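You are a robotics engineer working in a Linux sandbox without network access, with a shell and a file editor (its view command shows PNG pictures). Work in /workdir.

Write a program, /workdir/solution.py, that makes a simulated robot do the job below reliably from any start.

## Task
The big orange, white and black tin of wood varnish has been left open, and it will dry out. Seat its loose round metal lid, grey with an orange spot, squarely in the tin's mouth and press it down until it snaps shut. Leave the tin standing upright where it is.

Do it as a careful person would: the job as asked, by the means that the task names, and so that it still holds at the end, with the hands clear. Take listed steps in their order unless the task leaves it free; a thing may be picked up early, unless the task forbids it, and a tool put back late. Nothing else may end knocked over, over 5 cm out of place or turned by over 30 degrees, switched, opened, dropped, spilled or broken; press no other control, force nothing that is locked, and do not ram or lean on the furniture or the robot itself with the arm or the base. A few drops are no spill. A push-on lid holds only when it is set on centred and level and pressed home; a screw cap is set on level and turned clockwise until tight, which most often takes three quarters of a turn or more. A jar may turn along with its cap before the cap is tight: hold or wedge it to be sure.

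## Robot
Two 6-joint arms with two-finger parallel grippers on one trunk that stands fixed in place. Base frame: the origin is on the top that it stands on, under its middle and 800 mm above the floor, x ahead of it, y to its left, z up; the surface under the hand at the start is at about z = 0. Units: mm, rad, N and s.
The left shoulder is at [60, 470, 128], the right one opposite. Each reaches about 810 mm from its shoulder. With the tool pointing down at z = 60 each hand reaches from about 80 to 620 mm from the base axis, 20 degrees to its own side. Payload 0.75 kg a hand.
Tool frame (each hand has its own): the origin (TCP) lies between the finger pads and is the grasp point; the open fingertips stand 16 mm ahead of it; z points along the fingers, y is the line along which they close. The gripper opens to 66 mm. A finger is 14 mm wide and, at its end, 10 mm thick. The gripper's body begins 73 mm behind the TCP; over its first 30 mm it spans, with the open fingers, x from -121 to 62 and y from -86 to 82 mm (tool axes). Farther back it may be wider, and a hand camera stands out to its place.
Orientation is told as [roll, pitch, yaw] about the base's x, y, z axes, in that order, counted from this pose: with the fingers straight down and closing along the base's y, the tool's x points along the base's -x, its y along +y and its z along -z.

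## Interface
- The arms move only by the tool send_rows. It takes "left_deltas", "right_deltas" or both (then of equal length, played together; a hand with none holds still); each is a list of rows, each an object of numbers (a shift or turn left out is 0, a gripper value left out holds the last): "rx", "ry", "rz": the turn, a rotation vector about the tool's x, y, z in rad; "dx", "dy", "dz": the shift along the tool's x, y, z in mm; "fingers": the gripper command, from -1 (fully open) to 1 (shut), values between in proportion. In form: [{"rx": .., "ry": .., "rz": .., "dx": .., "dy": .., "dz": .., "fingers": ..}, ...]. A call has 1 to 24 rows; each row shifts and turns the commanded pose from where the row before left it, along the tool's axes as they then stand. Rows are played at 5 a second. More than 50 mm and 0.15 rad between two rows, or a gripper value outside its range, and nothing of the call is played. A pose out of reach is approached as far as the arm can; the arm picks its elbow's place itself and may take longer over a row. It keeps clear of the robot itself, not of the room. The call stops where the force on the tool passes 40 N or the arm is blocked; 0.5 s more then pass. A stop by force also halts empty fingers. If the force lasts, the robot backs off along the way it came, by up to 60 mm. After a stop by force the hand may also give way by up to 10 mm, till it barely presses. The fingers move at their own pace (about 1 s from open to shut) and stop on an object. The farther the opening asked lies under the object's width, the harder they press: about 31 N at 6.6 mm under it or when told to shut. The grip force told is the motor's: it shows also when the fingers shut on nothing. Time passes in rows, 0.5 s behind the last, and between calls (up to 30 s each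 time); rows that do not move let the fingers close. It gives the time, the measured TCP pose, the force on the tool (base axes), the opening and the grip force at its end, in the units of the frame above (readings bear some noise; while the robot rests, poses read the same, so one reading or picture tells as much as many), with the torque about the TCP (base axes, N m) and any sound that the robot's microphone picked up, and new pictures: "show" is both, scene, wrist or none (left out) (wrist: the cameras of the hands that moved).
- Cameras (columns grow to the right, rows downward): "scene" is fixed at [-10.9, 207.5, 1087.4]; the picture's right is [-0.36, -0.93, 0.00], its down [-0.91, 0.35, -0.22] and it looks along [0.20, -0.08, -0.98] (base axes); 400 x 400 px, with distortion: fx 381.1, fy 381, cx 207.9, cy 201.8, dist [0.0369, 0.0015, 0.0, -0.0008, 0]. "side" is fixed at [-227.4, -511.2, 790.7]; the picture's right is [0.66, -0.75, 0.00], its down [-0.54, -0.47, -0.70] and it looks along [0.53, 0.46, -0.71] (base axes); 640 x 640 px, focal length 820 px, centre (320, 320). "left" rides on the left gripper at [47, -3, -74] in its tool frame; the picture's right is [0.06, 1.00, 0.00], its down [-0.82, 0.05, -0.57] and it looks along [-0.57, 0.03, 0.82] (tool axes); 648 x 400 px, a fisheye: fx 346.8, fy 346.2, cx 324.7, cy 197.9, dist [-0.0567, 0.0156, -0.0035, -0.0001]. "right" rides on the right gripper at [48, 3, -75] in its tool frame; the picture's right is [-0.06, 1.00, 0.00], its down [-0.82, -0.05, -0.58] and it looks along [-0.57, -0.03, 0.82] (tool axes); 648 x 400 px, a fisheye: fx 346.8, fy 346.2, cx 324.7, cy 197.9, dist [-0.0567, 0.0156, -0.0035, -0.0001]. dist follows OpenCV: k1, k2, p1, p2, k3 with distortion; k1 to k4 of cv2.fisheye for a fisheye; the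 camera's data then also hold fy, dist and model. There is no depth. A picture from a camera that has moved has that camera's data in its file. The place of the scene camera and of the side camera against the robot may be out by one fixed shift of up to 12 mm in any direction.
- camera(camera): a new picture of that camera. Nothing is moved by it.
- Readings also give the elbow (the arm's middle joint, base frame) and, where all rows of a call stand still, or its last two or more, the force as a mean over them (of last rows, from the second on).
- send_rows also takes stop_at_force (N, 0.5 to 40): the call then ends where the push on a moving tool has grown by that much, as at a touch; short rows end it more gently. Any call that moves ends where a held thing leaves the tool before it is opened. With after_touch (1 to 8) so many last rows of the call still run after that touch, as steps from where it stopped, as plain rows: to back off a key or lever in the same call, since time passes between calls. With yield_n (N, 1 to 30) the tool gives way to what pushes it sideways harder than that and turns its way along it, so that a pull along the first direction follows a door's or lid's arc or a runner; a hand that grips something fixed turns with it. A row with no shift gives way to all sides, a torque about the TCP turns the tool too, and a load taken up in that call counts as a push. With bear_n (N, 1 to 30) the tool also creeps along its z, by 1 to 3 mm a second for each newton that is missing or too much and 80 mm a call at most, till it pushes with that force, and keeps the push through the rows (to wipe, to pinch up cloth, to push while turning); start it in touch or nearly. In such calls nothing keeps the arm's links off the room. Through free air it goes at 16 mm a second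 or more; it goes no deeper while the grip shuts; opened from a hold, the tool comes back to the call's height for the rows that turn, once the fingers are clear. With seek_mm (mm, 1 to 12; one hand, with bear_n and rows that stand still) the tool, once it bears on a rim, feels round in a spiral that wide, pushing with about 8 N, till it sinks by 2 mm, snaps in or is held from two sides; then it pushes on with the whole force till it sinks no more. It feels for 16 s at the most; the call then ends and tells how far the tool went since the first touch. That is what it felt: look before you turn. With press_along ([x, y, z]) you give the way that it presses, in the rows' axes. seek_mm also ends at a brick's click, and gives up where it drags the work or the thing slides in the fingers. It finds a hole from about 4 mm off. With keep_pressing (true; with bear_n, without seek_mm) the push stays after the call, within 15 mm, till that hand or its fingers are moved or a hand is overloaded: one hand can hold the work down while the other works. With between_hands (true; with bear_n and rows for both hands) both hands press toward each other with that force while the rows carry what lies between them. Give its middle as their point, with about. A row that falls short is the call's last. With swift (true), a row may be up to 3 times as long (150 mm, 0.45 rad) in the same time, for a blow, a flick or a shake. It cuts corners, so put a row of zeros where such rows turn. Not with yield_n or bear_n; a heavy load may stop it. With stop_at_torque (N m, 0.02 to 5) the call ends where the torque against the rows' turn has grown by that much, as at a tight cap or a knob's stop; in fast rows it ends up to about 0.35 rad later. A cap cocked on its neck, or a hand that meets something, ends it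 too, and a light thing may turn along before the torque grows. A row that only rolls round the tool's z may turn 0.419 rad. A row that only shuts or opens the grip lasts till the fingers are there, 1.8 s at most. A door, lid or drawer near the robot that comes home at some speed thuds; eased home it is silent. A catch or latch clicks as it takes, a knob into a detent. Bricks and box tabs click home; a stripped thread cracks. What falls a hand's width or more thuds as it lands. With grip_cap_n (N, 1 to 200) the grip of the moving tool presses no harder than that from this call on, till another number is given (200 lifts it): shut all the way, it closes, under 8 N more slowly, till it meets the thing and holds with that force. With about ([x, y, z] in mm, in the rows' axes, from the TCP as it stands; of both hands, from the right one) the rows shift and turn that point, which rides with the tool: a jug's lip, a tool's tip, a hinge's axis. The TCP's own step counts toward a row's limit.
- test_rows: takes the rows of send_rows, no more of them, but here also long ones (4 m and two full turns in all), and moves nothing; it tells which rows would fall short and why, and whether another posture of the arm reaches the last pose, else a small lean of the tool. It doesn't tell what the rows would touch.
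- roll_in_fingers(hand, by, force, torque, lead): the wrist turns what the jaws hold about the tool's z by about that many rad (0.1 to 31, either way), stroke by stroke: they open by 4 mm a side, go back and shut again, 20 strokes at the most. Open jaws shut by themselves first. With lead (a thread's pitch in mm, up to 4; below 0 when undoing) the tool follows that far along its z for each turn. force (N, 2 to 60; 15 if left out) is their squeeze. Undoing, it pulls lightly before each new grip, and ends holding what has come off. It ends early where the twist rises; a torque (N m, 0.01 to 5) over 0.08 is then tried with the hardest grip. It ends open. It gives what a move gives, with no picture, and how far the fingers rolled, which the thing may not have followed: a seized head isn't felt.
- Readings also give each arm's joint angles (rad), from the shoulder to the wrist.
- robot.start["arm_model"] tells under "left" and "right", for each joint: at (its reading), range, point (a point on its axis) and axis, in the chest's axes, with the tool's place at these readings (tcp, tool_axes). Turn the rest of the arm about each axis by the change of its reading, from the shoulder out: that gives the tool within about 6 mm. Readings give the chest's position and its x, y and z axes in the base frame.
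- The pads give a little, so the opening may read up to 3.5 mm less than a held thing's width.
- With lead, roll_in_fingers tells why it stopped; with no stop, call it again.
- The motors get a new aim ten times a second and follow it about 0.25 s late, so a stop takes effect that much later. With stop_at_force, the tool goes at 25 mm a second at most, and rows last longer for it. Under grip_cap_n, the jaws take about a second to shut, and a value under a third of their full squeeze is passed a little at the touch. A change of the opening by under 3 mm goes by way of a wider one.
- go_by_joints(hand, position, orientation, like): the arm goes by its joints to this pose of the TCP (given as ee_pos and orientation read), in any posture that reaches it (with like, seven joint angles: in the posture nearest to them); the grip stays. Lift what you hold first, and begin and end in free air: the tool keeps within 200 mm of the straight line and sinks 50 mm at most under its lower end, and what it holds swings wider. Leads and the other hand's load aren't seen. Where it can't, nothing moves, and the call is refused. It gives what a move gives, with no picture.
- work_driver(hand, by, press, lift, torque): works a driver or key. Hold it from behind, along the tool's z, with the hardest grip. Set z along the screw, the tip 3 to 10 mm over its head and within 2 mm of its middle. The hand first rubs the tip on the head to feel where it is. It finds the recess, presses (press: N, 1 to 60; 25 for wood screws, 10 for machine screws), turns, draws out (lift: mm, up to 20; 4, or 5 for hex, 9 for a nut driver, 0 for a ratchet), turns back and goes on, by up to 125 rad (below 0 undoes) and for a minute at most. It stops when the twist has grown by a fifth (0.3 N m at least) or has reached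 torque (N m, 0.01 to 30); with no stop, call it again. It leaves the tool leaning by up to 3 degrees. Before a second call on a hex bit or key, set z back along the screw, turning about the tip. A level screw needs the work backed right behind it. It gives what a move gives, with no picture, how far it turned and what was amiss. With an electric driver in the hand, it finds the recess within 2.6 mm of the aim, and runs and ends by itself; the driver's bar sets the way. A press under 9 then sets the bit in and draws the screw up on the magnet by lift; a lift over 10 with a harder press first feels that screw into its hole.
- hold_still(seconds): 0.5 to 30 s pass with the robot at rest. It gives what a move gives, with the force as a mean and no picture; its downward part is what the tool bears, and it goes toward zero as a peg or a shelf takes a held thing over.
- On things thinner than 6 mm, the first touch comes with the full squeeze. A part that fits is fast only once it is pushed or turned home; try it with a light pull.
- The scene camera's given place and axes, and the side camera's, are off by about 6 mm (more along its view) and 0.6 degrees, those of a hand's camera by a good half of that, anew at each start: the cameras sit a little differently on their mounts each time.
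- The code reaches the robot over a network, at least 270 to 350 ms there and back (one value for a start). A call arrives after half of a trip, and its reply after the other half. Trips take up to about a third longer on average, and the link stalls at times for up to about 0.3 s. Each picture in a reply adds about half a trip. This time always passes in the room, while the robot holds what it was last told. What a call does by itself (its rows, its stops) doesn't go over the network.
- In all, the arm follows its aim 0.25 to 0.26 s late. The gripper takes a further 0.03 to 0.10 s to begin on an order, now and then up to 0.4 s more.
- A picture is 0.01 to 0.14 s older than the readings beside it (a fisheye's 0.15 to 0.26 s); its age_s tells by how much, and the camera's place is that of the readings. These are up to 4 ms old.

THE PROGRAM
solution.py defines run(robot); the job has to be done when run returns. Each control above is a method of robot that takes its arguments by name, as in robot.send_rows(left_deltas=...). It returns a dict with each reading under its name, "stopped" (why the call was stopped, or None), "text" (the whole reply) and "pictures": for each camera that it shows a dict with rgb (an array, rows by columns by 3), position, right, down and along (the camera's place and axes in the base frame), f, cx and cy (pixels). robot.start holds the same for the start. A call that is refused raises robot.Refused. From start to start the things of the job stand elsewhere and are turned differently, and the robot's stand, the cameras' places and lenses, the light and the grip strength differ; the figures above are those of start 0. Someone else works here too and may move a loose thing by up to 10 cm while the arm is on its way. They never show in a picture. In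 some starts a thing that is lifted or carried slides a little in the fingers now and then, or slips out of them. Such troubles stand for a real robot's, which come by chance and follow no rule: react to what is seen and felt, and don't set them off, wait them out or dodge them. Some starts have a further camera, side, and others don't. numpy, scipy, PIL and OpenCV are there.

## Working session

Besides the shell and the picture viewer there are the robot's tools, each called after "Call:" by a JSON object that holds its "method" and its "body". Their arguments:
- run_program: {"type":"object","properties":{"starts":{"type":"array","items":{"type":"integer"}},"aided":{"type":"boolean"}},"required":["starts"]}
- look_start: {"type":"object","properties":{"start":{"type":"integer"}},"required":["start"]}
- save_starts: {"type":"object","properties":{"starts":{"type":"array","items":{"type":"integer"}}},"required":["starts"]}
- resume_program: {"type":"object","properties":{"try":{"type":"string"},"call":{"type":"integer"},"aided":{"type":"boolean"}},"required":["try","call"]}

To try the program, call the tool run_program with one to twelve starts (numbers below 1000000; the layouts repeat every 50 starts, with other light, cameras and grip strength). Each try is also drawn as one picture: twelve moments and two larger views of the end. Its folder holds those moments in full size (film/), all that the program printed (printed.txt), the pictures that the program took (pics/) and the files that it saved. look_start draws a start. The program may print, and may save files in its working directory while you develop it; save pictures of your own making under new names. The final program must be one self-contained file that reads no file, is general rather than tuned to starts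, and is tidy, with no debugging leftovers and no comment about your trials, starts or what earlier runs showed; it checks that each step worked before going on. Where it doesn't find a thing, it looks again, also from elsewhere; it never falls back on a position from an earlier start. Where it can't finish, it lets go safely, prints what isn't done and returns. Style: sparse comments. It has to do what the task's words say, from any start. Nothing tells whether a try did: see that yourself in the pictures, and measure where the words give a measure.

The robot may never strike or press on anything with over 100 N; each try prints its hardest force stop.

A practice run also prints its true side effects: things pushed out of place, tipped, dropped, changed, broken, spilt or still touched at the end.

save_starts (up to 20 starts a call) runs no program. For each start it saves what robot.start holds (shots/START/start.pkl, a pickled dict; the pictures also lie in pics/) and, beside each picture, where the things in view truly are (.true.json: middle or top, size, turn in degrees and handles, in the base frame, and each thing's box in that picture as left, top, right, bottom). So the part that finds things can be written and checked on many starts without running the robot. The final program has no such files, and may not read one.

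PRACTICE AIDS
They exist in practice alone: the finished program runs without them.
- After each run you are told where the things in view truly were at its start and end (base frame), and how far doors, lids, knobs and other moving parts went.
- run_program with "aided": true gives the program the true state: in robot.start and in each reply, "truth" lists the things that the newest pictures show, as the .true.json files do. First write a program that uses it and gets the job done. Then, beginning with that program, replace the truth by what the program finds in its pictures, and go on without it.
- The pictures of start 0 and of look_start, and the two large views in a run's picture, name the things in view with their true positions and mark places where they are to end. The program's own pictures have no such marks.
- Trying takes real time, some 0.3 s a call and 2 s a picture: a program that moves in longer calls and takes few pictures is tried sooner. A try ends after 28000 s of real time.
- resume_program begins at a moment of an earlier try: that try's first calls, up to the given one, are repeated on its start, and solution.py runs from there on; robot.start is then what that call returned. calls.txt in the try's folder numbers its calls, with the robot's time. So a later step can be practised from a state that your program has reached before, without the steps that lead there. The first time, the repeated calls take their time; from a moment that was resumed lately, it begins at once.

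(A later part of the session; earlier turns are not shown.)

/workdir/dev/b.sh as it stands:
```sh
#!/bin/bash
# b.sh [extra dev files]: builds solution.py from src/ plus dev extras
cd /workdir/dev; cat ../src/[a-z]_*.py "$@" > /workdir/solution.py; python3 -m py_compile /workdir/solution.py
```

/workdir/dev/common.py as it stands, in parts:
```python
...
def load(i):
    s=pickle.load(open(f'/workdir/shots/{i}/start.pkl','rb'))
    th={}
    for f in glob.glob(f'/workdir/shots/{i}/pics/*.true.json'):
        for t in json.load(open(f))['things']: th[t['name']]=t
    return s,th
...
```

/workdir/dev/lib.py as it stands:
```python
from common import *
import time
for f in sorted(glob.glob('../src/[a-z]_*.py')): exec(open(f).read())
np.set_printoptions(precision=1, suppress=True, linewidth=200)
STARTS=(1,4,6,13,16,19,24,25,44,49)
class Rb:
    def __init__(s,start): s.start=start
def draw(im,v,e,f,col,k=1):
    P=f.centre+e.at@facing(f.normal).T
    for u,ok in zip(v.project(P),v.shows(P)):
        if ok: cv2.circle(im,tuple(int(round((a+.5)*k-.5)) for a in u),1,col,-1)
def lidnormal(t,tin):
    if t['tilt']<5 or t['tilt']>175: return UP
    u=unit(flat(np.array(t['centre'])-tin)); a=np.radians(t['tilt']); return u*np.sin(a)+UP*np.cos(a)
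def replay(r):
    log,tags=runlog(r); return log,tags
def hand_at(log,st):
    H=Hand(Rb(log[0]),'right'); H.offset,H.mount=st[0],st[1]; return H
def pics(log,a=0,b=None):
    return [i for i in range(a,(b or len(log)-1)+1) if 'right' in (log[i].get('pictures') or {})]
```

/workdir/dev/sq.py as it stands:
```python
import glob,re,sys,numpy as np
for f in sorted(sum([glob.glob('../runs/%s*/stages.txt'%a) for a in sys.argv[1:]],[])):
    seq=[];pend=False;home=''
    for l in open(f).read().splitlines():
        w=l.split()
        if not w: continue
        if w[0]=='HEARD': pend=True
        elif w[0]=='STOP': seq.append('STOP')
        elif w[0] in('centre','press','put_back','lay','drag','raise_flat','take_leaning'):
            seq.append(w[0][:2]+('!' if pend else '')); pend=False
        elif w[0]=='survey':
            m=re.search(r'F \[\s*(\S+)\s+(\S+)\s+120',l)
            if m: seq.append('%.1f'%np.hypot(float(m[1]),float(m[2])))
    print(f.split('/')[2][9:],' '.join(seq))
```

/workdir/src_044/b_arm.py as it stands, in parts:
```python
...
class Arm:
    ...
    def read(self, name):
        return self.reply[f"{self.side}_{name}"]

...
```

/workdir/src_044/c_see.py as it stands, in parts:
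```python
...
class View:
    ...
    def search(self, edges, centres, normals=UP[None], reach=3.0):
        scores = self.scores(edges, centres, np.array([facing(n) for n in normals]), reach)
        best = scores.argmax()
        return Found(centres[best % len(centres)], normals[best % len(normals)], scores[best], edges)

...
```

```bash
cd /workdir/dev; python3 sq.py 045; grep -h held ../runs/045*/stages.txt | cut -c1-120; grep -h "open" ../runs/045*/stages.txt | tr '\n' ' '
```

```text
28100 dr ra la 32.0 ce 1.1 pr! 0.4 pu 0.8
28202 dr ra la 30.8 ce 0.9 pr! 0.2 pu 0.4
28303 ra la 30.1 ce 0.9 pr! 0.1 pu 0.8
28404 dr ra la 28.9 ce 0.9 pr! 0.5 pu 0.2
28507 dr ra la 26.9 ce 4.4 ce 0.1 pr! 0.3 pu 0.7
28609 dr ra la 30.3 ce 1.5 pr! 0.5 pu 0.6
28711 dr dr ra la 37.8 ce 2.6 ce 1.1 pr! 0.3 pu 0.5
28815 dr ra la 31.1 ce 0.7 pr! 0.3 pu 0.5
28916 dr ra la 34.5 ce 0.9 pr! 0.4 pu 0.4
29017 ra la 35.2 ce 0.8 pr! 0.2 pu 0.6 pu 0.4
29118 ra la 33.5 ce 0.5 pr! 0.5 pu 0.5
29219 dr ra la 22.4 ce 1.3 pr! 0.2 pu 0.6
held nominal [ 3.5  0.  47. ] slid [0. 0. 0.] sc 0.92 True tin 0.67 [-1.8  0.7  0.3] rel [109.8 -36.7 122.3]
held nominal [ 3.5  0.  47. ] slid [0. 0. 0.] sc 0.92 True tin 0.80 [-1.  -2.  -0.6] rel [ 48.  -89.9 124.6]
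held nominal [ 3.5  0.  47. ] slid [0. 0. 0.] sc 0.92 True tin 0.86 [-1.2 -2.1  1. ] rel [ 94.6 -56.4 123.1]
held nominal [ 3.5  0.  47. ] slid [0. 0. 0.] sc 0.92 True tin 0.70 [ 0.3 -1.2 -0.6] rel [ 56.9 -77.9 124.7]
held nominal [ 3.5  0.  47. ] slid [-8.   0.   4.9] sc 0.92 True tin 0.73 [-1.8 -1.2 -1.1] rel [ 75.5 -87.4 120.1]
held nominal [ 3.5  0.  47. ] slid [0. 0. 0.] sc 0.92 True tin 0.89 [-5.4  1.1  0.9] rel [-66.8 -76.2 111.3]
held nominal [ 3.5  0.  47. ] slid [0. 0. 0.] sc 0.92 True tin 0.60 [-6.5  1.8  0.9] rel [ 65.2 -97.1 120.5]
held nominal [ 3.5  0.  47. ] slid [0. 0. 0.] sc 0.92 True tin 0.65 [-3.1 -0.2 -0.1] rel [-50.4 -52.8 118.3]
held nominal [ 3.5  0.  47. ] slid [0. 0. 0.] sc 0.92 True tin 0.79 [-3.   1.5 -0.6] rel [-69.9 -77.7 114.9]
held nominal [ 3.5  0.  47. ] slid [0. 0. 0.] sc 0.92 True tin 0.88 [-1.5  1.5 -1.2] rel [  44.2 -105.2  123.4]
held nominal [ 3.5  0.  47. ] slid [8.8 0.  1.9] sc 0.92 True tin 0.63 [-0.5 -1.2 -1.1] rel [119.5   2.  119.5]
held nominal [ 3.5  0.  47. ] slid [11.1  0.   8.1] sc 0.92 True tin 0.64 [ 5.5 -5.9 -0.6] rel [118.6  33.5 113.3]
raise_flat 36 open 2.4 raise_flat 40 open 2.5 raise_flat 25 open 2.5 raise_flat 38 open 2.4 raise_flat 41 open 2.3 raise_flat 44 open 2.4 raise_flat 63 open 2.2 raise_flat 36 open 2.6 raise_flat 45 open 2.3 raise_flat 29 open 2.3 raise_flat 28 open 2.3 raise_flat 38 open 2.1 
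```

```bash
cd /workdir/dev; cat bf.sh; cat faults.py
```

```text
#!/bin/bash
# bf.sh "['slip','lid']" seed
cd /workdir/dev; sed "s/_FAULTS=FAULTS/_FAULTS=$1/; s/+SEED)/+$2)/" faults.py > /tmp/faults_.py; ./b.sh spy.py /tmp/faults_.py

_FAULTS=FAULTS
_rng=None; _todo=None
def _far(lo=30,hi=100): return heading(_rng.random()*7)*_rng.uniform(lo,hi)
def _hit(name):
    global _todo
    if _todo==name: _todo=None; return True
_f_init=Job.__init__
def _init(self,robot):
    global _rng,_todo
    _f_init(self,robot); _rng=np.random.default_rng(int(abs(sum(robot.start['right_ee_pos'])*10))+SEED)
    _todo=_FAULTS[int(_rng.integers(len(_FAULTS)))]; print('FAULT',_todo); robot.lines.append('FAULT '+_todo)
Job.__init__=_init
_f_scan=Job.scan
def _scan(self):
    _f_scan(self)
    if _hit('scan'): d=_far(); self.tin=self.tin+d; print('by',d)
Job.scan=_scan
_f_survey=Job.survey
def _survey(self):
    lid=_f_survey(self)
    if is_on_tin(lid):
        if _hit('both'): d=_far(15,100); self.tin=self.tin+d; self.home=self.home+d; print('by',d); return lid._replace(centre=lid.centre+d)
    elif not is_leaning(lid):
        if _hit('lid'):
            d=next(d for d in iter(_far,None) if apart(lid.centre+d,self.tin)>108) if 0 else None
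            while d is None or apart(lid.centre+d,self.tin)<108: d=_far(15,100)
            print('by',d); self.hint=lid.centre+d; return lid._replace(centre=lid.centre+d)
        if _hit('tin'):
            d=None
            while d is None or apart(lid.centre,self.tin+d)<108: d=_far(20,100)
            print('by',d); self.tin=self.tin+d; self.home=self.home+d
    return lid
Job.survey=_survey
_f_raise=Job.raise_flat
def _raise(self,lid,lever):
    if _hit('late'):
        a=_rng.choice([-1,1])*_rng.uniform(0.2,0.7); R=turn(UP*a); print('by',a)
        lid=lid._replace(centre=flat(self.tin)+R@(lid.centre-flat(self.tin))); lever=Lever(self.tin,R@lever.toward,lever.side)
        def lc(l,pose,width): self.arm.travel(*pose,width=width,wait=2,show='wrist'); del self.look_close; return l
        self.look_close=lc
    return _f_raise(self,lid,lever)
Job.raise_flat=_raise
_f_lay=Job.lay
def _lay(self):
    arm=self.arm
    if _hit('slide'):
        m=arm.load.mean(0); R=turn([0,_rng.choice([-1,1])*0.3,0]); n=TIP-[0,0,10]+R@(m-TIP+[0,0,10])+[0,0,_rng.choice([-6,6])]; arm.load=arm.load+n-m; print('by',n-m)
    if _hit('tinlay'): d=_far(); self.tin=self.tin+d; self.home=self.home+d; print('by',d)
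    if _hit('slip'):
        def fol(poses,*a,**k):
            del arm.follow
            n=int(_rng.integers(1,len(poses))); arm.follow(poses[:n]); arm.grip(25); arm.grip(0); print('dropped at',arm.pose()[0]); arm.follow(poses[n:],*a,**k)
        if _rng.random()<0.6: arm.move(*arm.raised(*arm.goal()),step=20)
        arm.follow=fol
    return _f_lay(self)
Job.lay=_lay
_f_pinch=Job.pinch
def _pinch(self,*a): self._last=a; return _f_pinch(self,*a)
Job.pinch=_pinch
_f_lay2=Job.lay
def _lay2(self):
    arm=self.arm
    if hasattr(self,'_last') and _hit('flip'):
        lid,top,side,flip,entry,pitch,splay=self._last; sign=np.sign(_f_pinch(self,*self._last)[0][3][1][:,1]@lid.normal); c=[]
        m=arm.load.mean(0)
        for s in(1,-1):
            for f in(1,-1):
                for pi in (30,40,50,60,70,80):
                    R=_f_pinch(self,lid,top,s,f,entry,pi,0)[0][3][1]; p=lid.centre+lid.normal*5-R@m
                    if np.sign(R[:,1]@lid.normal)!=sign and tin_room(p+hand_points(16)@R.T,top)>2: c.append((arm.strain([(p,R)],24),p,R))
        c=[x for x in c if np.isfinite(x[0])]
        if c:
            _,p,R=min(c,key=lambda x:x[0]); arm.travel(p+UP*25+flat(lid.normal)*30,R); arm.move(p+UP*1,step=5,touching=True); arm.grip(18); arm.load=arm.load[:0]; arm.shift(-R[:,2]*40,step=5); print('flipped'); return
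    return _f_lay2(self)
Job.lay=_lay2
```

```bash
cd /workdir/dev; ./bf.sh "['slip','slip','slide','tinlay','lid','tin','late','scan']" 7; tail -3 ../solution.py | cut -c1-100
```

```text
            _,p,R=min(c,key=lambda x:x[0]); arm.travel(p+UP*25+flat(lid.normal)*30,R); arm.move(p+UP
    return _f_lay2(self)
Job.lay=_lay2
```

Call:
{"method": "run_program", "body": {"starts": [623,624,627,628,631,634,638,640,641,647], "aided": true}}

```text
start 623: the program ran to its end; ended at 217 s after 75 calls; force stops 0; side effects: none; picture: runs/046_start623/film.png
truly, at the start (base frame, mm): wood varnish tin middle [133.0, -91.0, 59.0], turned -79.0 degrees; model table middle [310.0, 375.0, 51.0], turned 172.0 degrees; plywood offcut middle [410.0, 545.0, 5.0], turned -145.0 degrees; model stool middle [480.0, 340.0, 38.0], turned -168.0 degrees; paint mixing cup middle [260.0, 485.0, 23.0], turned 180.0 degrees; plywood offcut middle [385.0, 600.0, 5.0], turned 160.0 degrees; beeswax block middle [275.0, 590.0, 11.0], turned -85.0 degrees; battery charger middle [520.0, 600.0, 14.0], turned -90.0 degrees; blue art brush middle [430.0, 255.0, 5.0], turned -3.0 degrees; rinsing glass middle [265.0, 255.0, 46.0], turned 180.0 degrees; sanding block middle [425.0, 710.0, 15.0], turned -176.0 degrees; charging lead middle [603.0, 360.0, 2.0]; small wooden chair middle [627.0, -481.0, 165.0], turned 174.0 degrees; sponge middle [275.0, 705.0, 16.0]; red art brush middle [425.0, 215.0, 5.0], turned 3.0 degrees; battery charger cord middle [574.0, 692.0, 11.0]
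truly, at the end (base frame, mm): wood varnish tin middle [113.0, -98.0, 59.0], turned -81.0 degrees; model table middle [310.0, 375.0, 51.0], turned 172.0 degrees; paint mixing cup middle [260.0, 485.0, 23.0], turned 180.0 degrees; model stool middle [480.0, 340.0, 38.0], turned -168.0 degrees; beeswax block middle [275.0, 590.0, 11.0], turned -85.0 degrees; plywood offcut middle [410.0, 545.0, 5.0], turned -145.0 degrees; rinsing glass middle [265.0, 255.0, 46.0], turned 180.0 degrees; plywood offcut middle [385.0, 600.0, 5.0], turned 160.0 degrees; small wooden chair middle [627.0, -481.0, 165.0], turned 174.0 degrees; blue art brush middle [430.0, 255.0, 5.0], turned -3.0 degrees; sponge middle [275.0, 705.0, 16.0]; turntable plate middle [623.0, -491.0, 72.0], turned to 0.0 degrees (shut 0.0, open 90.0); battery charger middle [520.0, 600.0, 14.0], turned -90.0 degrees; lid of the green paint middle [270.0, 145.0, 45.0], turned 180.0 degrees; lid of the blue paint middle [350.0, 145.0, 45.0], turned 180.0 degrees; red art brush middle [425.0, 215.0, 5.0], turned 3.0 degrees
truly, parts that move: turntable plate turns from 0 (shut) to 90 (open) degrees: 0 at the start, 0 to 0 on the way, 0 at the end; teach arm fore link turns from 0 (shut) to 100 (open) degrees: 0 at the start, 0 to 0 on the way, 0 at the end; teach arm upper link turns from 0 (shut) to 60 (open) degrees: -0 at the start, -0 to -0 on the way, -0 at the end; teach arm hand turns from 0 (shut) to 110 (open) degrees: 0 at the start, 0 to 0 on the way, 0 at the end; teach arm swivel turns from 0 (shut) to -45 (open) degrees: -0 at the start, -0 to -0 on the way, -0 at the end
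FAULT scan
by [ 56.6 -10.9   0. ]
Setback: the close look doesn't show things where they were
Setback: the close look doesn't show things where they were
Setback: the rim is in the fingers' way
Setback: no way to draw the lid along
Setback: no way to draw the lid along
Setback: no way to draw the lid along
Setback: no way to draw the lid along
Setback: no way to draw the lid along
Not done: the lid is not shut on the tin.
Not done: the tin stands about 22 mm from where it stood.
drag drag rais rais lay drag drag drag drag drag

start 624: the program ran to its end; ended at 212 s after 76 calls; force stops 0; side effects: none; picture: runs/046_start624/film.png
truly, at the start (base frame, mm): wood varnish tin middle [197.0, -225.0, 59.0], turned 13.0 degrees; model table middle [310.0, 375.0, 51.0], turned 172.0 degrees; model stool middle [480.0, 340.0, 38.0], turned -168.0 degrees; plywood offcut middle [410.0, 545.0, 5.0], turned -145.0 degrees; paint mixing cup middle [260.0, 485.0, 23.0], turned -180.0 degrees; plywood offcut middle [385.0, 600.0, 5.0], turned 160.0 degrees; beeswax block middle [275.0, 590.0, 11.0], turned -85.0 degrees; battery charger middle [520.0, 600.0, 14.0], turned -90.0 degrees; blue art brush middle [430.0, 255.0, 5.0], turned -3.0 degrees; rinsing glass middle [265.0, 255.0, 46.0], turned 180.0 degrees; sanding block middle [425.0, 710.0, 15.0], turned -176.0 degrees; charging lead middle [602.0, 360.0, 2.0]; sponge middle [275.0, 705.0, 16.0]; red art brush middle [425.0, 215.0, 5.0], turned 3.0 degrees; small wooden chair middle [627.0, -481.0, 165.0], turned 174.0 degrees; lid of the red paint middle [430.0, 145.0, 45.0], turned 180.0 degrees
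truly, at the end (base frame, mm): wood varnish tin middle [196.0, -223.0, 59.0], turned 9.0 degrees; model table middle [310.0, 375.0, 51.0], turned 172.0 degrees; paint mixing cup middle [260.0, 485.0, 23.0], turned -180.0 degrees; lid middle [196.0, -223.0, 119.0], turned -97.0 degrees; model stool middle [480.0, 340.0, 38.0], turned -168.0 degrees; beeswax block middle [275.0, 590.0, 11.0], turned -85.0 degrees; plywood offcut middle [410.0, 545.0, 5.0], turned -145.0 degrees; rinsing glass middle [265.0, 255.0, 46.0], turned 180.0 degrees; small wooden chair middle [627.0, -481.0, 165.0], turned 174.0 degrees; plywood offcut middle [385.0, 600.0, 5.0], turned 160.0 degrees; turntable plate middle [624.0, -491.0, 72.0], turned to 0.0 degrees (shut 0.0, open 90.0); sponge middle [275.0, 705.0, 16.0]; blue art brush middle [430.0, 255.0, 5.0], turned -3.0 degrees; battery charger middle [520.0, 600.0, 14.0], turned -90.0 degrees; lid of the green paint middle [270.0, 145.0, 45.0], turned 180.0 degrees; lid of the blue paint middle [350.0, 145.0, 45.0], turned 180.0 degrees
truly, parts that move: turntable plate turns from 0 (shut) to 90 (open) degrees: 0 at the start, 0 to 0 on the way, 0 at the end; teach arm fore link turns from 0 (shut) to 100 (open) degrees: 0 at the start, 0 to 0 on the way, 0 at the end; teach arm upper link turns from 0 (shut) to 60 (open) degrees: -0 at the start, -0 to -0 on the way, -0 at the end; teach arm hand turns from 0 (shut) to 110 (open) degrees: 0 at the start, 0 to 0 on the way, 0 at the end
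FAULT lid
by [-63.2  33.5   0. ]
Setback: the close look doesn't show things where they were
The lid is shut.
drag rais lay cent pres put_

start 627: the program ran to its end; ended at 196 s after 75 calls; force stops 0; side effects: none; picture: runs/046_start627/film.png
truly, at the start (base frame, mm): wood varnish tin middle [169.0, -52.0, 59.0], turned -113.0 degrees; model table middle [310.0, 325.0, 51.0], turned 172.0 degrees; plywood offcut middle [410.0, 495.0, 5.0], turned -145.0 degrees; plywood offcut middle [385.0, 550.0, 5.0], turned 160.0 degrees; paint mixing cup middle [260.0, 435.0, 23.0], turned 180.0 degrees; model stool middle [480.0, 290.0, 38.0], turned -168.0 degrees; beeswax block middle [275.0, 540.0, 11.0], turned -85.0 degrees; battery charger middle [520.0, 550.0, 14.0], turned -90.0 degrees; sanding block middle [425.0, 660.0, 15.0], turned -176.0 degrees; small wooden chair middle [627.0, -531.0, 165.0], turned 174.0 degrees; sponge middle [275.0, 655.0, 16.0]; battery charger plug middle [628.0, 665.0, 78.0], turned -90.0 degrees; battery charger cord middle [574.0, 642.0, 11.0]; turntable plate middle [623.0, -541.0, 72.0], turned to 0.0 degrees (shut 0.0, open 90.0); charging lead middle [603.0, 310.0, 2.0]; blue art brush middle [430.0, 205.0, 5.0], turned -3.0 degrees
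truly, at the end (base frame, mm): wood varnish tin middle [165.0, -55.0, 59.0], turned -115.0 degrees; model table middle [310.0, 325.0, 51.0], turned 172.0 degrees; paint mixing cup middle [260.0, 435.0, 23.0], turned 180.0 degrees; beeswax block middle [275.0, 540.0, 11.0], turned -85.0 degrees; plywood offcut middle [410.0, 495.0, 5.0], turned -145.0 degrees; plywood offcut middle [385.0, 550.0, 5.0], turned 160.0 degrees; model stool middle [480.0, 290.0, 38.0], turned -168.0 degrees; sponge middle [275.0, 655.0, 16.0]; small wooden chair middle [627.0, -531.0, 165.0], turned 174.0 degrees; rinsing glass middle [265.0, 205.0, 46.0], turned 180.0 degrees; battery charger middle [520.0, 550.0, 14.0], turned -90.0 degrees; sanding block middle [425.0, 660.0, 15.0], turned -176.0 degrees; turntable plate middle [623.0, -541.0, 72.0], turned to 0.0 degrees (shut 0.0, open 90.0); blue art brush middle [430.0, 205.0, 5.0], turned -3.0 degrees; red art brush middle [425.0, 165.0, 5.0], turned 3.0 degrees; lid of the green paint middle [270.0, 95.0, 45.0], turned 180.0 degrees
truly, parts that move: turntable plate turns from 0 (shut) to 90 (open) degrees: 0 at the start, 0 to 0 on the way, 0 at the end; teach arm fore link turns from 0 (shut) to 100 (open) degrees: 0 at the start, 0 to 0 on the way, 0 at the end; teach arm upper link turns from 0 (shut) to 60 (open) degrees: -0 at the start, -0 to -0 on the way, -0 at the end; teach arm hand turns from 0 (shut) to 110 (open) degrees: 0 at the start, 0 to 0 on the way, 0 at the end
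FAULT slide
by [-11.8   0.    4.2]
The lid is shut.
rais lay cent pres put_

start 628: the program ran to its end; ended at 219 s after 85 calls; force stops 0; side effects: none; picture: runs/046_start628/film.png
truly, at the start (base frame, mm): wood varnish tin middle [103.0, -172.0, 59.0], turned 146.0 degrees; plywood offcut middle [410.0, 445.0, 5.0], turned -145.0 degrees; plywood offcut middle [385.0, 500.0, 5.0], turned 160.0 degrees; model table middle [310.0, 275.0, 51.0], turned 172.0 degrees; battery charger middle [520.0, 500.0, 14.0], turned -90.0 degrees; beeswax block middle [275.0, 490.0, 11.0], turned -85.0 degrees; sanding block middle [425.0, 610.0, 15.0], turned -176.0 degrees; paint mixing cup middle [260.0, 385.0, 23.0], turned 180.0 degrees; sponge middle [275.0, 605.0, 16.0]; model stool middle [480.0, 240.0, 38.0], turned -168.0 degrees; battery charger plug middle [628.0, 615.0, 78.0], turned -90.0 degrees; battery charger cord middle [574.0, 592.0, 11.0]; lid middle [206.0, -207.0, 2.0], turned -180.0 degrees; teach arm fore link middle [554.0, -168.0, 90.0], turned to 0.0 degrees (shut 0.0, open 100.0); teach arm upper link middle [563.0, -142.0, 127.0], turned to -0.0 degrees (shut 0.0, open 60.0); small wooden chair middle [627.0, -581.0, 165.0], turned 174.0 degrees
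truly, at the end (base frame, mm): wood varnish tin middle [84.0, -165.0, 59.0], turned 151.0 degrees; model table middle [310.0, 275.0, 51.0], turned 172.0 degrees; paint mixing cup middle [260.0, 385.0, 23.0], turned 180.0 degrees; beeswax block middle [275.0, 490.0, 11.0], turned -85.0 degrees; plywood offcut middle [385.0, 500.0, 5.0], turned 160.0 degrees; plywood offcut middle [410.0, 445.0, 5.0], turned -145.0 degrees; sponge middle [275.0, 605.0, 16.0]; sanding block middle [425.0, 610.0, 15.0], turned -176.0 degrees; battery charger middle [520.0, 500.0, 14.0], turned -90.0 degrees; small wooden chair middle [627.0, -581.0, 165.0], turned 174.0 degrees; model stool middle [480.0, 240.0, 38.0], turned -168.0 degrees; rinsing glass middle [265.0, 155.0, 46.0], turned 180.0 degrees; lid middle [87.0, -165.0, 119.0], turned -169.0 degrees; turntable plate middle [623.0, -591.0, 72.0], turned to 0.0 degrees (shut 0.0, open 90.0); battery charger plug middle [628.0, 615.0, 78.0], turned -90.0 degrees; battery charger cord middle [574.0, 592.0, 11.0]
truly, parts that move: teach arm fore link turns from 0 (shut) to 100 (open) degrees: 0 at the start, 0 to 0 on the way, 0 at the end; teach arm upper link turns from 0 (shut) to 60 (open) degrees: -0 at the start, -0 to -0 on the way, -0 at the end; teach arm hand turns from 0 (shut) to 110 (open) degrees: 0 at the start, 0 to 0 on the way, 0 at the end; turntable plate turns from 0 (shut) to 90 (open) degrees: 0 at the start, 0 to 0 on the way, 0 at the end
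FAULT tinlay
by [-13.9 -96.8   0. ]
The lid is shut.
rais lay cent cent cent pres put_

start 631: the program ran to its end; ended at 251 s after 92 calls; force stops 0; side effects: none; picture: runs/046_start631/film.png
truly, at the start (base frame, mm): wood varnish tin middle [103.0, -178.0, 59.0], turned 143.0 degrees; plywood offcut middle [410.0, 495.0, 5.0], turned -145.0 degrees; model table middle [310.0, 325.0, 51.0], turned 172.0 degrees; plywood offcut middle [385.0, 550.0, 5.0], turned 160.0 degrees; paint mixing cup middle [260.0, 435.0, 23.0], turned 180.0 degrees; beeswax block middle [275.0, 540.0, 11.0], turned -85.0 degrees; battery charger middle [520.0, 550.0, 14.0], turned -90.0 degrees; model stool middle [480.0, 290.0, 38.0], turned -168.0 degrees; sanding block middle [425.0, 660.0, 15.0], turned -176.0 degrees; sponge middle [275.0, 655.0, 16.0]; battery charger plug middle [628.0, 665.0, 78.0], turned -90.0 degrees; small wooden chair middle [627.0, -531.0, 165.0], turned 174.0 degrees; charging lead middle [603.0, 310.0, 2.0]; blue art brush middle [430.0, 205.0, 5.0], turned -3.0 degrees; rinsing glass middle [265.0, 205.0, 46.0], turned 180.0 degrees; red art brush middle [425.0, 165.0, 5.0], turned 3.0 degrees
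truly, at the end (base frame, mm): wood varnish tin middle [99.0, -177.0, 59.0], turned 140.0 degrees; model table middle [310.0, 325.0, 51.0], turned 172.0 degrees; paint mixing cup middle [260.0, 435.0, 23.0], turned 180.0 degrees; beeswax block middle [275.0, 540.0, 11.0], turned -85.0 degrees; plywood offcut middle [410.0, 495.0, 5.0], turned -145.0 degrees; plywood offcut middle [385.0, 550.0, 5.0], turned 160.0 degrees; model stool middle [480.0, 290.0, 38.0], turned -168.0 degrees; small wooden chair middle [627.0, -531.0, 165.0], turned 174.0 degrees; sponge middle [275.0, 655.0, 16.0]; rinsing glass middle [265.0, 205.0, 46.0], turned 180.0 degrees; battery charger middle [520.0, 550.0, 14.0], turned -90.0 degrees; sanding block middle [425.0, 660.0, 15.0], turned -176.0 degrees; lid middle [99.0, -177.0, 119.0], turned -54.0 degrees; turntable plate middle [623.0, -541.0, 72.0], turned to 0.0 degrees (shut 0.0, open 90.0); blue art brush middle [430.0, 205.0, 5.0], turned -3.0 degrees; red art brush middle [425.0, 165.0, 5.0], turned 3.0 degrees
truly, parts that move: turntable plate turns from 0 (shut) to 90 (open) degrees: 0 at the start, 0 to 0 on the way, 0 at the end; teach arm fore link turns from 0 (shut) to 100 (open) degrees: 0 at the start, 0 to 0 on the way, 0 at the end; teach arm upper link turns from 0 (shut) to 60 (open) degrees: -0 at the start, -0 to -0 on the way, -0 at the end; teach arm hand turns from 0 (shut) to 110 (open) degrees: 0 at the start, 0 to 0 on the way, 0 at the end; teach arm swivel turns from 0 (shut) to -45 (open) degrees: -0 at the start, -0 to -0 on the way, -0 at the end
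FAULT scan
by [51.7 25.4  0. ]
Setback: the close look doesn't show things where they were
Setback: the close look doesn't show things where they were
The lid is shut.
drag drag rais rais lay cent pres put_

start 634: the program ran to its end; ended at 678 s after 155 calls; force stops 0; side effects: none; picture: runs/046_start634/film.png
truly, at the start (base frame, mm): wood varnish tin middle [199.0, -87.0, 59.0], turned 171.0 degrees; lid of the green paint middle [270.0, 95.0, 45.0], turned 180.0 degrees; lid of the blue paint middle [350.0, 95.0, 45.0], turned 180.0 degrees; pot of green paint middle [270.0, 95.0, 24.0], turned 180.0 degrees; pot of blue paint middle [350.0, 95.0, 24.0], turned 180.0 degrees; lid of the red paint middle [430.0, 95.0, 45.0], turned 180.0 degrees; pot of red paint middle [430.0, 95.0, 24.0], turned 180.0 degrees; rinsing glass middle [265.0, 205.0, 46.0], turned 180.0 degrees; stirring stick middle [480.0, 45.0, 2.0], turned -4.0 degrees; red elbow wire middle [557.0, -102.0, 147.0]; green elbow wire middle [557.0, -101.0, 142.0]; teach arm upper link middle [563.0, -92.0, 127.0], turned to -0.0 degrees (shut 0.0, open 60.0); red art brush middle [425.0, 165.0, 5.0], turned 3.0 degrees; teach arm fore link middle [554.0, -118.0, 90.0], turned to 0.0 degrees (shut 0.0, open 100.0); lid middle [207.0, -234.0, 2.0], turned -169.0 degrees; teach arm hand middle [549.0, -101.0, 38.0], turned to 0.0 degrees (shut 0.0, open 110.0)
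truly, at the end (base frame, mm): wood varnish tin middle [196.0, -67.0, 59.0], turned 171.0 degrees; model table middle [310.0, 325.0, 51.0], turned 172.0 degrees; paint mixing cup middle [260.0, 435.0, 23.0], turned 180.0 degrees; beeswax block middle [275.0, 540.0, 11.0], turned -85.0 degrees; plywood offcut middle [385.0, 550.0, 5.0], turned 160.0 degrees; model stool middle [480.0, 290.0, 38.0], turned -168.0 degrees; sponge middle [275.0, 655.0, 16.0]; small wooden chair middle [627.0, -531.0, 165.0], turned 174.0 degrees; lid middle [195.0, -204.0, 53.0], turned -123.0 degrees; sanding block middle [425.0, 660.0, 15.0], turned -176.0 degrees; rinsing glass middle [265.0, 205.0, 46.0], turned 180.0 degrees; turntable plate middle [623.0, -541.0, 72.0], turned to 0.0 degrees (shut 0.0, open 90.0); blue art brush middle [430.0, 205.0, 5.0], turned -3.0 degrees; red art brush middle [425.0, 165.0, 5.0], turned 3.0 degrees; lid of the green paint middle [270.0, 95.0, 45.0], turned 180.0 degrees; lid of the blue paint middle [350.0, 95.0, 45.0], turned 180.0 degrees
truly, parts that move: teach arm upper link turns from 0 (shut) to 60 (open) degrees: -0 at the start, -0 to -0 on the way, -0 at the end; teach arm fore link turns from 0 (shut) to 100 (open) degrees: 0 at the start, 0 to 0 on the way, 0 at the end; teach arm hand turns from 0 (shut) to 110 (open) degrees: 0 at the start, 0 to 0 on the way, 0 at the end; turntable plate turns from 0 (shut) to 90 (open) degrees: 0 at the start, 0 to 0 on the way, 0 at the end; teach arm swivel turns from 0 (shut) to -45 (open) degrees: -0 at the start, -0 to -0 on the way, -0 at the end
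FAULT slip
dropped at [ 172.9 -219.5  254.6]
Setback: the lid has slipped out
Setback: the lid is nowhere to be seen
Setback: the lid is nowhere to be seen
Setback: the close look doesn't show things where they were
Setback: the lid is nowhere to be seen
Setback: the lid is nowhere to be seen
Setback: the lid is nowhere to be seen
Setback: the lid is nowhere to be seen
Not done: the lid is not shut on the tin.
Not done: the tin stands about 22 mm from where it stood.
drag rais lay take

start 638: the program ran to its end; ended at 407 s after 162 calls; force stops 0; side effects: none; picture: runs/046_start638/film.png
truly, at the start (base frame, mm): wood varnish tin middle [88.0, -202.0, 59.0], turned -10.0 degrees; sanding block middle [425.0, 510.0, 15.0], turned -176.0 degrees; plywood offcut middle [385.0, 400.0, 5.0], turned 160.0 degrees; sponge middle [275.0, 505.0, 16.0]; battery charger plug middle [628.0, 515.0, 78.0], turned -90.0 degrees; battery charger middle [520.0, 400.0, 14.0], turned -90.0 degrees; lid middle [200.0, -305.0, 2.0], turned 180.0 degrees; plywood offcut middle [410.0, 345.0, 5.0], turned -145.0 degrees; beeswax block middle [275.0, 390.0, 11.0], turned -85.0 degrees; battery charger cord middle [574.0, 492.0, 11.0]; paint mixing cup middle [260.0, 285.0, 23.0], turned -180.0 degrees; model table middle [310.0, 175.0, 51.0], turned 172.0 degrees; teach arm upper link middle [563.0, -242.0, 127.0], turned to -0.0 degrees (shut 0.0, open 60.0); teach arm fore link middle [554.0, -267.0, 90.0], turned to 0.0 degrees (shut 0.0, open 100.0); teach arm hand middle [549.0, -251.0, 38.0], turned to 0.0 degrees (shut 0.0, open 110.0); model stool middle [480.0, 140.0, 38.0], turned -168.0 degrees
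truly, at the end (base frame, mm): wood varnish tin middle [89.0, -205.0, 59.0], turned -7.0 degrees; sponge middle [275.0, 505.0, 16.0]; beeswax block middle [275.0, 390.0, 11.0], turned -85.0 degrees; plywood offcut middle [385.0, 400.0, 5.0], turned 160.0 degrees; sanding block middle [425.0, 510.0, 15.0], turned -176.0 degrees; paint mixing cup middle [260.0, 285.0, 23.0], turned -180.0 degrees; plywood offcut middle [410.0, 345.0, 5.0], turned -145.0 degrees; model table middle [310.0, 175.0, 51.0], turned 172.0 degrees; teach arm upper link middle [563.0, -242.0, 127.0], turned to -0.0 degrees (shut 0.0, open 60.0); teach arm fore link middle [554.0, -267.0, 90.0], turned to 0.0 degrees (shut 0.0, open 100.0); battery charger middle [520.0, 400.0, 14.0], turned -90.0 degrees; lid middle [89.0, -205.0, 119.0], turned 169.0 degrees; battery charger plug middle [628.0, 515.0, 78.0], turned -90.0 degrees; battery charger cord middle [574.0, 492.0, 11.0]; teach arm hand middle [549.0, -251.0, 38.0], turned to 0.0 degrees (shut 0.0, open 110.0); small wooden chair middle [627.0, -681.0, 165.0], turned 174.0 degrees
truly, parts that move: teach arm upper link turns from 0 (shut) to 60 (open) degrees: -0 at the start, -0 to -0 on the way, -0 at the end; teach arm fore link turns from 0 (shut) to 100 (open) degrees: 0 at the start, 0 to 0 on the way, 0 at the end; teach arm hand turns from 0 (shut) to 110 (open) degrees: 0 at the start, 0 to 0 on the way, 0 at the end; teach arm swivel turns from 0 (shut) to -45 (open) degrees: -0 at the start, -0 to -0 on the way, -0 at the end
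FAULT late
Setback: the looks at the tin don't agree
by -0.42303221701510085
Setback: the fingers didn't get the lid
The lid is shut.
drag drag drag rais drag rais lay cent pres put_

start 640: the program ran to its end; ended at 392 s after 136 calls; force stops 0; side effects: none; picture: runs/046_start640/film.png
truly, at the start (base frame, mm): wood varnish tin middle [153.0, -159.0, 59.0], turned 0.0 degrees; model table middle [310.0, 425.0, 51.0], turned 172.0 degrees; model stool middle [480.0, 390.0, 38.0], turned -168.0 degrees; paint mixing cup middle [260.0, 535.0, 23.0], turned 180.0 degrees; plywood offcut middle [410.0, 595.0, 5.0], turned -145.0 degrees; blue art brush middle [430.0, 305.0, 5.0], turned -3.0 degrees; rinsing glass middle [265.0, 305.0, 46.0], turned 180.0 degrees; plywood offcut middle [385.0, 650.0, 5.0], turned 160.0 degrees; beeswax block middle [275.0, 640.0, 11.0], turned -85.0 degrees; small wooden chair middle [627.0, -431.0, 165.0], turned 174.0 degrees; red art brush middle [425.0, 265.0, 5.0], turned 3.0 degrees; battery charger middle [520.0, 650.0, 14.0], turned -90.0 degrees; charging lead middle [603.0, 410.0, 2.0]; lid of the red paint middle [430.0, 195.0, 45.0], turned 180.0 degrees; lid of the blue paint middle [350.0, 195.0, 45.0], turned 180.0 degrees; turntable plate middle [623.0, -441.0, 72.0], turned to 0.0 degrees (shut 0.0, open 90.0)
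truly, at the end (base frame, mm): wood varnish tin middle [159.0, -160.0, 59.0], turned -13.0 degrees; model table middle [310.0, 425.0, 51.0], turned 172.0 degrees; paint mixing cup middle [260.0, 535.0, 23.0], turned 180.0 degrees; rinsing glass middle [265.0, 305.0, 46.0], turned 180.0 degrees; model stool middle [480.0, 390.0, 38.0], turned -168.0 degrees; plywood offcut middle [410.0, 595.0, 5.0], turned -145.0 degrees; small wooden chair middle [627.0, -431.0, 165.0], turned 174.0 degrees; beeswax block middle [275.0, 640.0, 11.0], turned -85.0 degrees; blue art brush middle [430.0, 305.0, 5.0], turned -3.0 degrees; lid of the green paint middle [270.0, 195.0, 45.0], turned 180.0 degrees; lid middle [159.0, -160.0, 119.0], turned 2.0 degrees; lid of the blue paint middle [350.0, 195.0, 45.0], turned 180.0 degrees; plywood offcut middle [385.0, 650.0, 5.0], turned 160.0 degrees; red art brush middle [425.0, 265.0, 5.0], turned 3.0 degrees; lid of the red paint middle [430.0, 195.0, 45.0], turned 180.0 degrees; pot of green paint middle [270.0, 195.0, 24.0], turned 180.0 degrees
truly, parts that move: turntable plate turns from 0 (shut) to 90 (open) degrees: 0 at the start, 0 to 0 on the way, 0 at the end; teach arm fore link turns from 0 (shut) to 100 (open) degrees: 0 at the start, 0 to 0 on the way, 0 at the end; teach arm upper link turns from 0 (shut) to 60 (open) degrees: -0 at the start, -0 to -0 on the way, -0 at the end; teach arm hand turns from 0 (shut) to 110 (open) degrees: 0 at the start, 0 to 0 on the way, 0 at the end; teach arm swivel turns from 0 (shut) to -45 (open) degrees: -0 at the start, -0 to -0 on the way, -0 at the end
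FAULT scan
by [39.  52.4  0. ]
Setback: the close look doesn't show things where they were
Setback: the close look doesn't show things where they were
Setback: the rim is in the fingers' way
The lid is shut.
drag drag rais rais lay take lay cent pres put_ put_

start 641: the program ran to its end; ended at 233 s after 87 calls; force stops 0; side effects: none; picture: runs/046_start641/film.png
truly, at the start (base frame, mm): wood varnish tin middle [94.0, -178.0, 59.0], turned 37.0 degrees; lid of the green paint middle [270.0, 145.0, 45.0], turned 180.0 degrees; lid of the blue paint middle [350.0, 145.0, 45.0], turned 180.0 degrees; pot of green paint middle [270.0, 145.0, 24.0], turned 180.0 degrees; pot of blue paint middle [350.0, 145.0, 24.0], turned 180.0 degrees; lid of the red paint middle [430.0, 145.0, 45.0], turned 180.0 degrees; lid middle [200.0, -105.0, 2.0], turned 180.0 degrees; red elbow wire middle [557.0, -52.0, 147.0]; green elbow wire middle [557.0, -50.0, 142.0]; pot of red paint middle [430.0, 145.0, 24.0], turned 180.0 degrees; teach arm upper link middle [563.0, -42.0, 127.0], turned to -0.0 degrees (shut 0.0, open 60.0); teach arm fore link middle [554.0, -67.0, 90.0], turned to 0.0 degrees (shut 0.0, open 100.0); stirring stick middle [480.0, 95.0, 2.0], turned -4.0 degrees; rinsing glass middle [265.0, 255.0, 46.0], turned 180.0 degrees; teach arm hand middle [549.0, -51.0, 38.0], turned to 0.0 degrees (shut 0.0, open 110.0); teach arm swivel middle [587.0, -17.0, 85.0], turned to -0.0 degrees (shut 0.0, open -45.0)
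truly, at the end (base frame, mm): wood varnish tin middle [90.0, -179.0, 59.0], turned 36.0 degrees; model table middle [310.0, 375.0, 51.0], turned 172.0 degrees; paint mixing cup middle [260.0, 485.0, 23.0], turned -180.0 degrees; model stool middle [480.0, 340.0, 38.0], turned -168.0 degrees; beeswax block middle [275.0, 590.0, 11.0], turned -85.0 degrees; plywood offcut middle [410.0, 545.0, 5.0], turned -145.0 degrees; rinsing glass middle [265.0, 255.0, 46.0], turned 180.0 degrees; plywood offcut middle [385.0, 600.0, 5.0], turned 160.0 degrees; small wooden chair middle [627.0, -481.0, 165.0], turned 174.0 degrees; sponge middle [275.0, 705.0, 16.0]; blue art brush middle [430.0, 255.0, 5.0], turned -3.0 degrees; lid middle [87.0, -179.0, 119.0], turned -3.0 degrees; turntable plate middle [624.0, -491.0, 72.0], turned to 0.0 degrees (shut 0.0, open 90.0); lid of the green paint middle [270.0, 145.0, 45.0], turned 180.0 degrees; lid of the blue paint middle [350.0, 145.0, 45.0], turned 180.0 degrees; red art brush middle [425.0, 215.0, 5.0], turned 3.0 degrees
truly, parts that move: teach arm upper link turns from 0 (shut) to 60 (open) degrees: -0 at the start, -0 to -0 on the way, -0 at the end; teach arm fore link turns from 0 (shut) to 100 (open) degrees: 0 at the start, 0 to 0 on the way, 0 at the end; teach arm hand turns from 0 (shut) to 110 (open) degrees: 0 at the start, 0 to 0 on the way, 0 at the end; teach arm swivel turns from 0 (shut) to -45 (open) degrees: -0 at the start, -0 to -0 on the way, -0 at the end; turntable plate turns from 0 (shut) to 90 (open) degrees: 0 at the start, 0 to 0 on the way, 0 at the end
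FAULT tin
by [-81.3 -52.4   0. ]
Setback: the close look doesn't show things where they were
The lid is shut.
drag drag rais lay cent pres put_

start 647: the program ran to its end; ended at 271 s after 101 calls; force stops 0; side effects: none; picture: runs/046_start647/film.png
truly, at the start (base frame, mm): wood varnish tin middle [105.0, -170.0, 59.0], turned -142.0 degrees; sanding block middle [425.0, 510.0, 15.0], turned -176.0 degrees; plywood offcut middle [385.0, 400.0, 5.0], turned 160.0 degrees; sponge middle [275.0, 505.0, 16.0]; plywood offcut middle [410.0, 345.0, 5.0], turned -145.0 degrees; battery charger middle [520.0, 400.0, 14.0], turned -90.0 degrees; beeswax block middle [275.0, 390.0, 11.0], turned -85.0 degrees; battery charger plug middle [628.0, 515.0, 78.0], turned -90.0 degrees; battery charger cord middle [574.0, 492.0, 11.0]; paint mixing cup middle [260.0, 285.0, 23.0], turned -180.0 degrees; model table middle [310.0, 175.0, 51.0], turned 172.0 degrees; lid middle [200.0, -305.0, 2.0], turned 180.0 degrees; teach arm upper link middle [563.0, -242.0, 127.0], turned to -0.0 degrees (shut 0.0, open 60.0); teach arm fore link middle [554.0, -267.0, 90.0], turned to 0.0 degrees (shut 0.0, open 100.0); model stool middle [480.0, 140.0, 38.0], turned -168.0 degrees; lid of the green paint middle [270.0, -55.0, 45.0], turned 180.0 degrees
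truly, at the end (base frame, mm): wood varnish tin middle [108.0, -173.0, 59.0], turned -146.0 degrees; sponge middle [275.0, 505.0, 16.0]; beeswax block middle [275.0, 390.0, 11.0], turned -85.0 degrees; plywood offcut middle [385.0, 400.0, 5.0], turned 160.0 degrees; sanding block middle [425.0, 510.0, 15.0], turned -176.0 degrees; paint mixing cup middle [260.0, 285.0, 23.0], turned -180.0 degrees; plywood offcut middle [410.0, 345.0, 5.0], turned -145.0 degrees; model table middle [310.0, 175.0, 51.0], turned 172.0 degrees; battery charger middle [520.0, 400.0, 14.0], turned -90.0 degrees; teach arm upper link middle [563.0, -242.0, 127.0], turned to -0.0 degrees (shut 0.0, open 60.0); teach arm fore link middle [554.0, -267.0, 90.0], turned to 0.0 degrees (shut 0.0, open 100.0); lid middle [108.0, -173.0, 119.0], turned -168.0 degrees; battery charger plug middle [628.0, 515.0, 78.0], turned -90.0 degrees; battery charger cord middle [574.0, 492.0, 11.0]; teach arm hand middle [549.0, -251.0, 38.0], turned to 0.0 degrees (shut 0.0, open 110.0); small wooden chair middle [627.0, -681.0, 165.0], turned 174.0 degrees
truly, parts that move: teach arm upper link turns from 0 (shut) to 60 (open) degrees: -0 at the start, -0 to -0 on the way, -0 at the end; teach arm fore link turns from 0 (shut) to 100 (open) degrees: 0 at the start, 0 to 0 on the way, 0 at the end; teach arm hand turns from 0 (shut) to 110 (open) degrees: 0 at the start, 0 to 0 on the way, 0 at the end
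FAULT scan
by [-22.5 -26.5   0. ]
Setback: the close look doesn't show things where they were
Setback: the close look doesn't show things where they were
The lid is shut.
drag drag rais rais lay cent pres put_
```

```bash
cd /workdir/dev; cat > q23.py <<'EOF'
from common import *
import re
T={}
for i in range(50):
    th=load(i)[1]
    if 'lid' in th: T[i]=np.subtract(th['lid']['centre'],th['wood varnish tin']['centre'])[:2]
n=0
for f in sorted(glob.glob('../runs/0[34]*/stages.txt')):
    s=int(f.split('start')[1].split('/')[0]); txt=open(f).read()
    if 'FAULT' in txt or s%50 not in T: continue
    m=re.search(r'survey \d+ [FB] \[\s*(\S+)\s+(\S+)',txt)
    if not m: continue
    d=np.array([float(m[1]),float(m[2])])-T[s%50]; n+=1
    if np.hypot(*d)>7: print(f.split('/')[2],d.round())
print(n)
EOF
python3 q23.py; cat ../runs/046_start623/stages.txt | cut -c1-130 | tail -22; python3 sq.py 046; OMP_NUM_THREADS=1 python3 q15.py 046 | cut -c1-140
```

```text
87
look_close 10 
drag 10 
survey 12 B [143.  -28.9   3. ] t0 home [-0.  -0.1] | [143. -30.   2.] t180
look_close 14 fix [-0.   1.9  0.8] 0.88
drag 21 
survey 23 B [115.1  32.2   3. ] t0 home [-0.4  0.5] | [116.  32.   2.] t180
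look_close 25 
raise_flat 25 open 47.9
survey 28 B [115.   32.5   3. ] t0 home [-0.3  0.4] | [116.  32.   2.] t180
look_close 30 fix [-0.   1.8  2.1] 0.88
raise_flat 46 open 2.1
lay 66 
survey 70 B [-20.8 138.3   3. ] t1 home [-21.2  -6.5] | [-23. 140.   2.] t180
drag 70 
survey 71 B [-22.3 140.3   3. ] t0 home [-21.2  -7.1] | [-23. 140.   2.] t180
drag 71 
survey 72 B [-22.1 140.    3. ] t0 home [-21.5  -6.4] | [-23. 140.   2.] t180
drag 72 
survey 73 B [-21.6 139.    3. ] t1 home [-21.5  -6.5] | [-23. 140.   2.] t180
drag 73 
survey 74 B [-22.  139.2   3. ] t0 home [-21.2  -7. ] | [-23. 140.   2.] t180
drag 74 
623 dr dr ra ra la dr dr dr dr dr
624 dr ra la 12.2 ce 0.3 pr! 0.6 pu 0.8
627 ra la 33.7 ce 0.3 pr! 0.6 pu 0.6
628 ra la 33.7 ce! 3.0 ce 2.9 ce 2.8 pr 2.8 pu 3.3
631 dr dr ra ra la 33.0 ce 1.1 pr! 0.6 pu 0.6
634 dr ra la! ta
638 dr dr dr ra dr ra la 42.1 ce 1.0 pr! 0.3 pu 0.5
640 dr dr ra ra la ta la 32.6 ce 1.1 pr! 0.3 pu 0.4 pu 0.5
641 dr dr ra la 34.2 ce! 1.9 pr 3.6 pu 1.9
647 dr dr ra ra la 35.1 ce 0.2 pr! 0.3 pu 0.6
624 r lean 13 flip -1 z [-11.  -8.  -8.  14.] adv [27.4  1.5  2.3] F [0. 8. 7. 2.] | 12.2 > 0.1 0.3 tin 6.1 
627 r lean 12 flip +1 z [-13. -13. -13.   8.] adv [50.4  1.4  1.7] F [-1. 17. 16. -1.] | 33.6 > -0.3 -0.0 tin 4.9 
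628 r lean 12 flip +1 z [-10. -10. -10.  10.] adv [50.   3.   1.9] F [ 1.  9. 10.  2.] | 33.7 > 2.9 -0.8 tin 11.3 !
628 r lean 13 flip +1 z [-10. -10.  -9.  11.] adv [17.3  3.9  3. ] F [-0. 11. 10.  2.] | 3.0 > 2.9 0.2 tin 10.9 
628 r lean 13 flip +1 z [ -9. -10.  -9.  11.] adv [18.9  2.5  1.6] F [ 1. 11. 12.  1.] | 2.9 > 2.8 0.0 tin 9.3 
631 r lean 12 flip +1 z [-13. -14. -14.   8.] adv [48.8  2.7  2.1] F [-1.  6.  6. -0.] | 33.0 > -0.9 0.6 tin 3.4 
638 r lean 12 flip +1 z [-15. -14. -14.   9.] adv [56.7  2.7  2.3] F [-0. 13. 12. -0.] | 42.1 > -0.5 -0.9 tin 8.1 
640 r lean 13 flip -1 z [-8. -8. -8. 12.] adv [50.   1.1  3.1] F [1. 8. 7. 1.] | 32.6 > -0.3 1.0 tin 4.0 
641 r lean 12 flip -1 z [-11.  -9.  -9.  15.] adv [49.2  2.1  2.5] F [-0.  8.  8.  0.] | 34.1 > 1.9 0.5 tin 6.8 !
647 r lean 12 flip +1 z [-12. -12. -12.  10.] adv [52.1  1.8  2.4] F [ 1. 12. 11. -0.] | 35.1 > -0.1 -0.2 tin 6.2 
```

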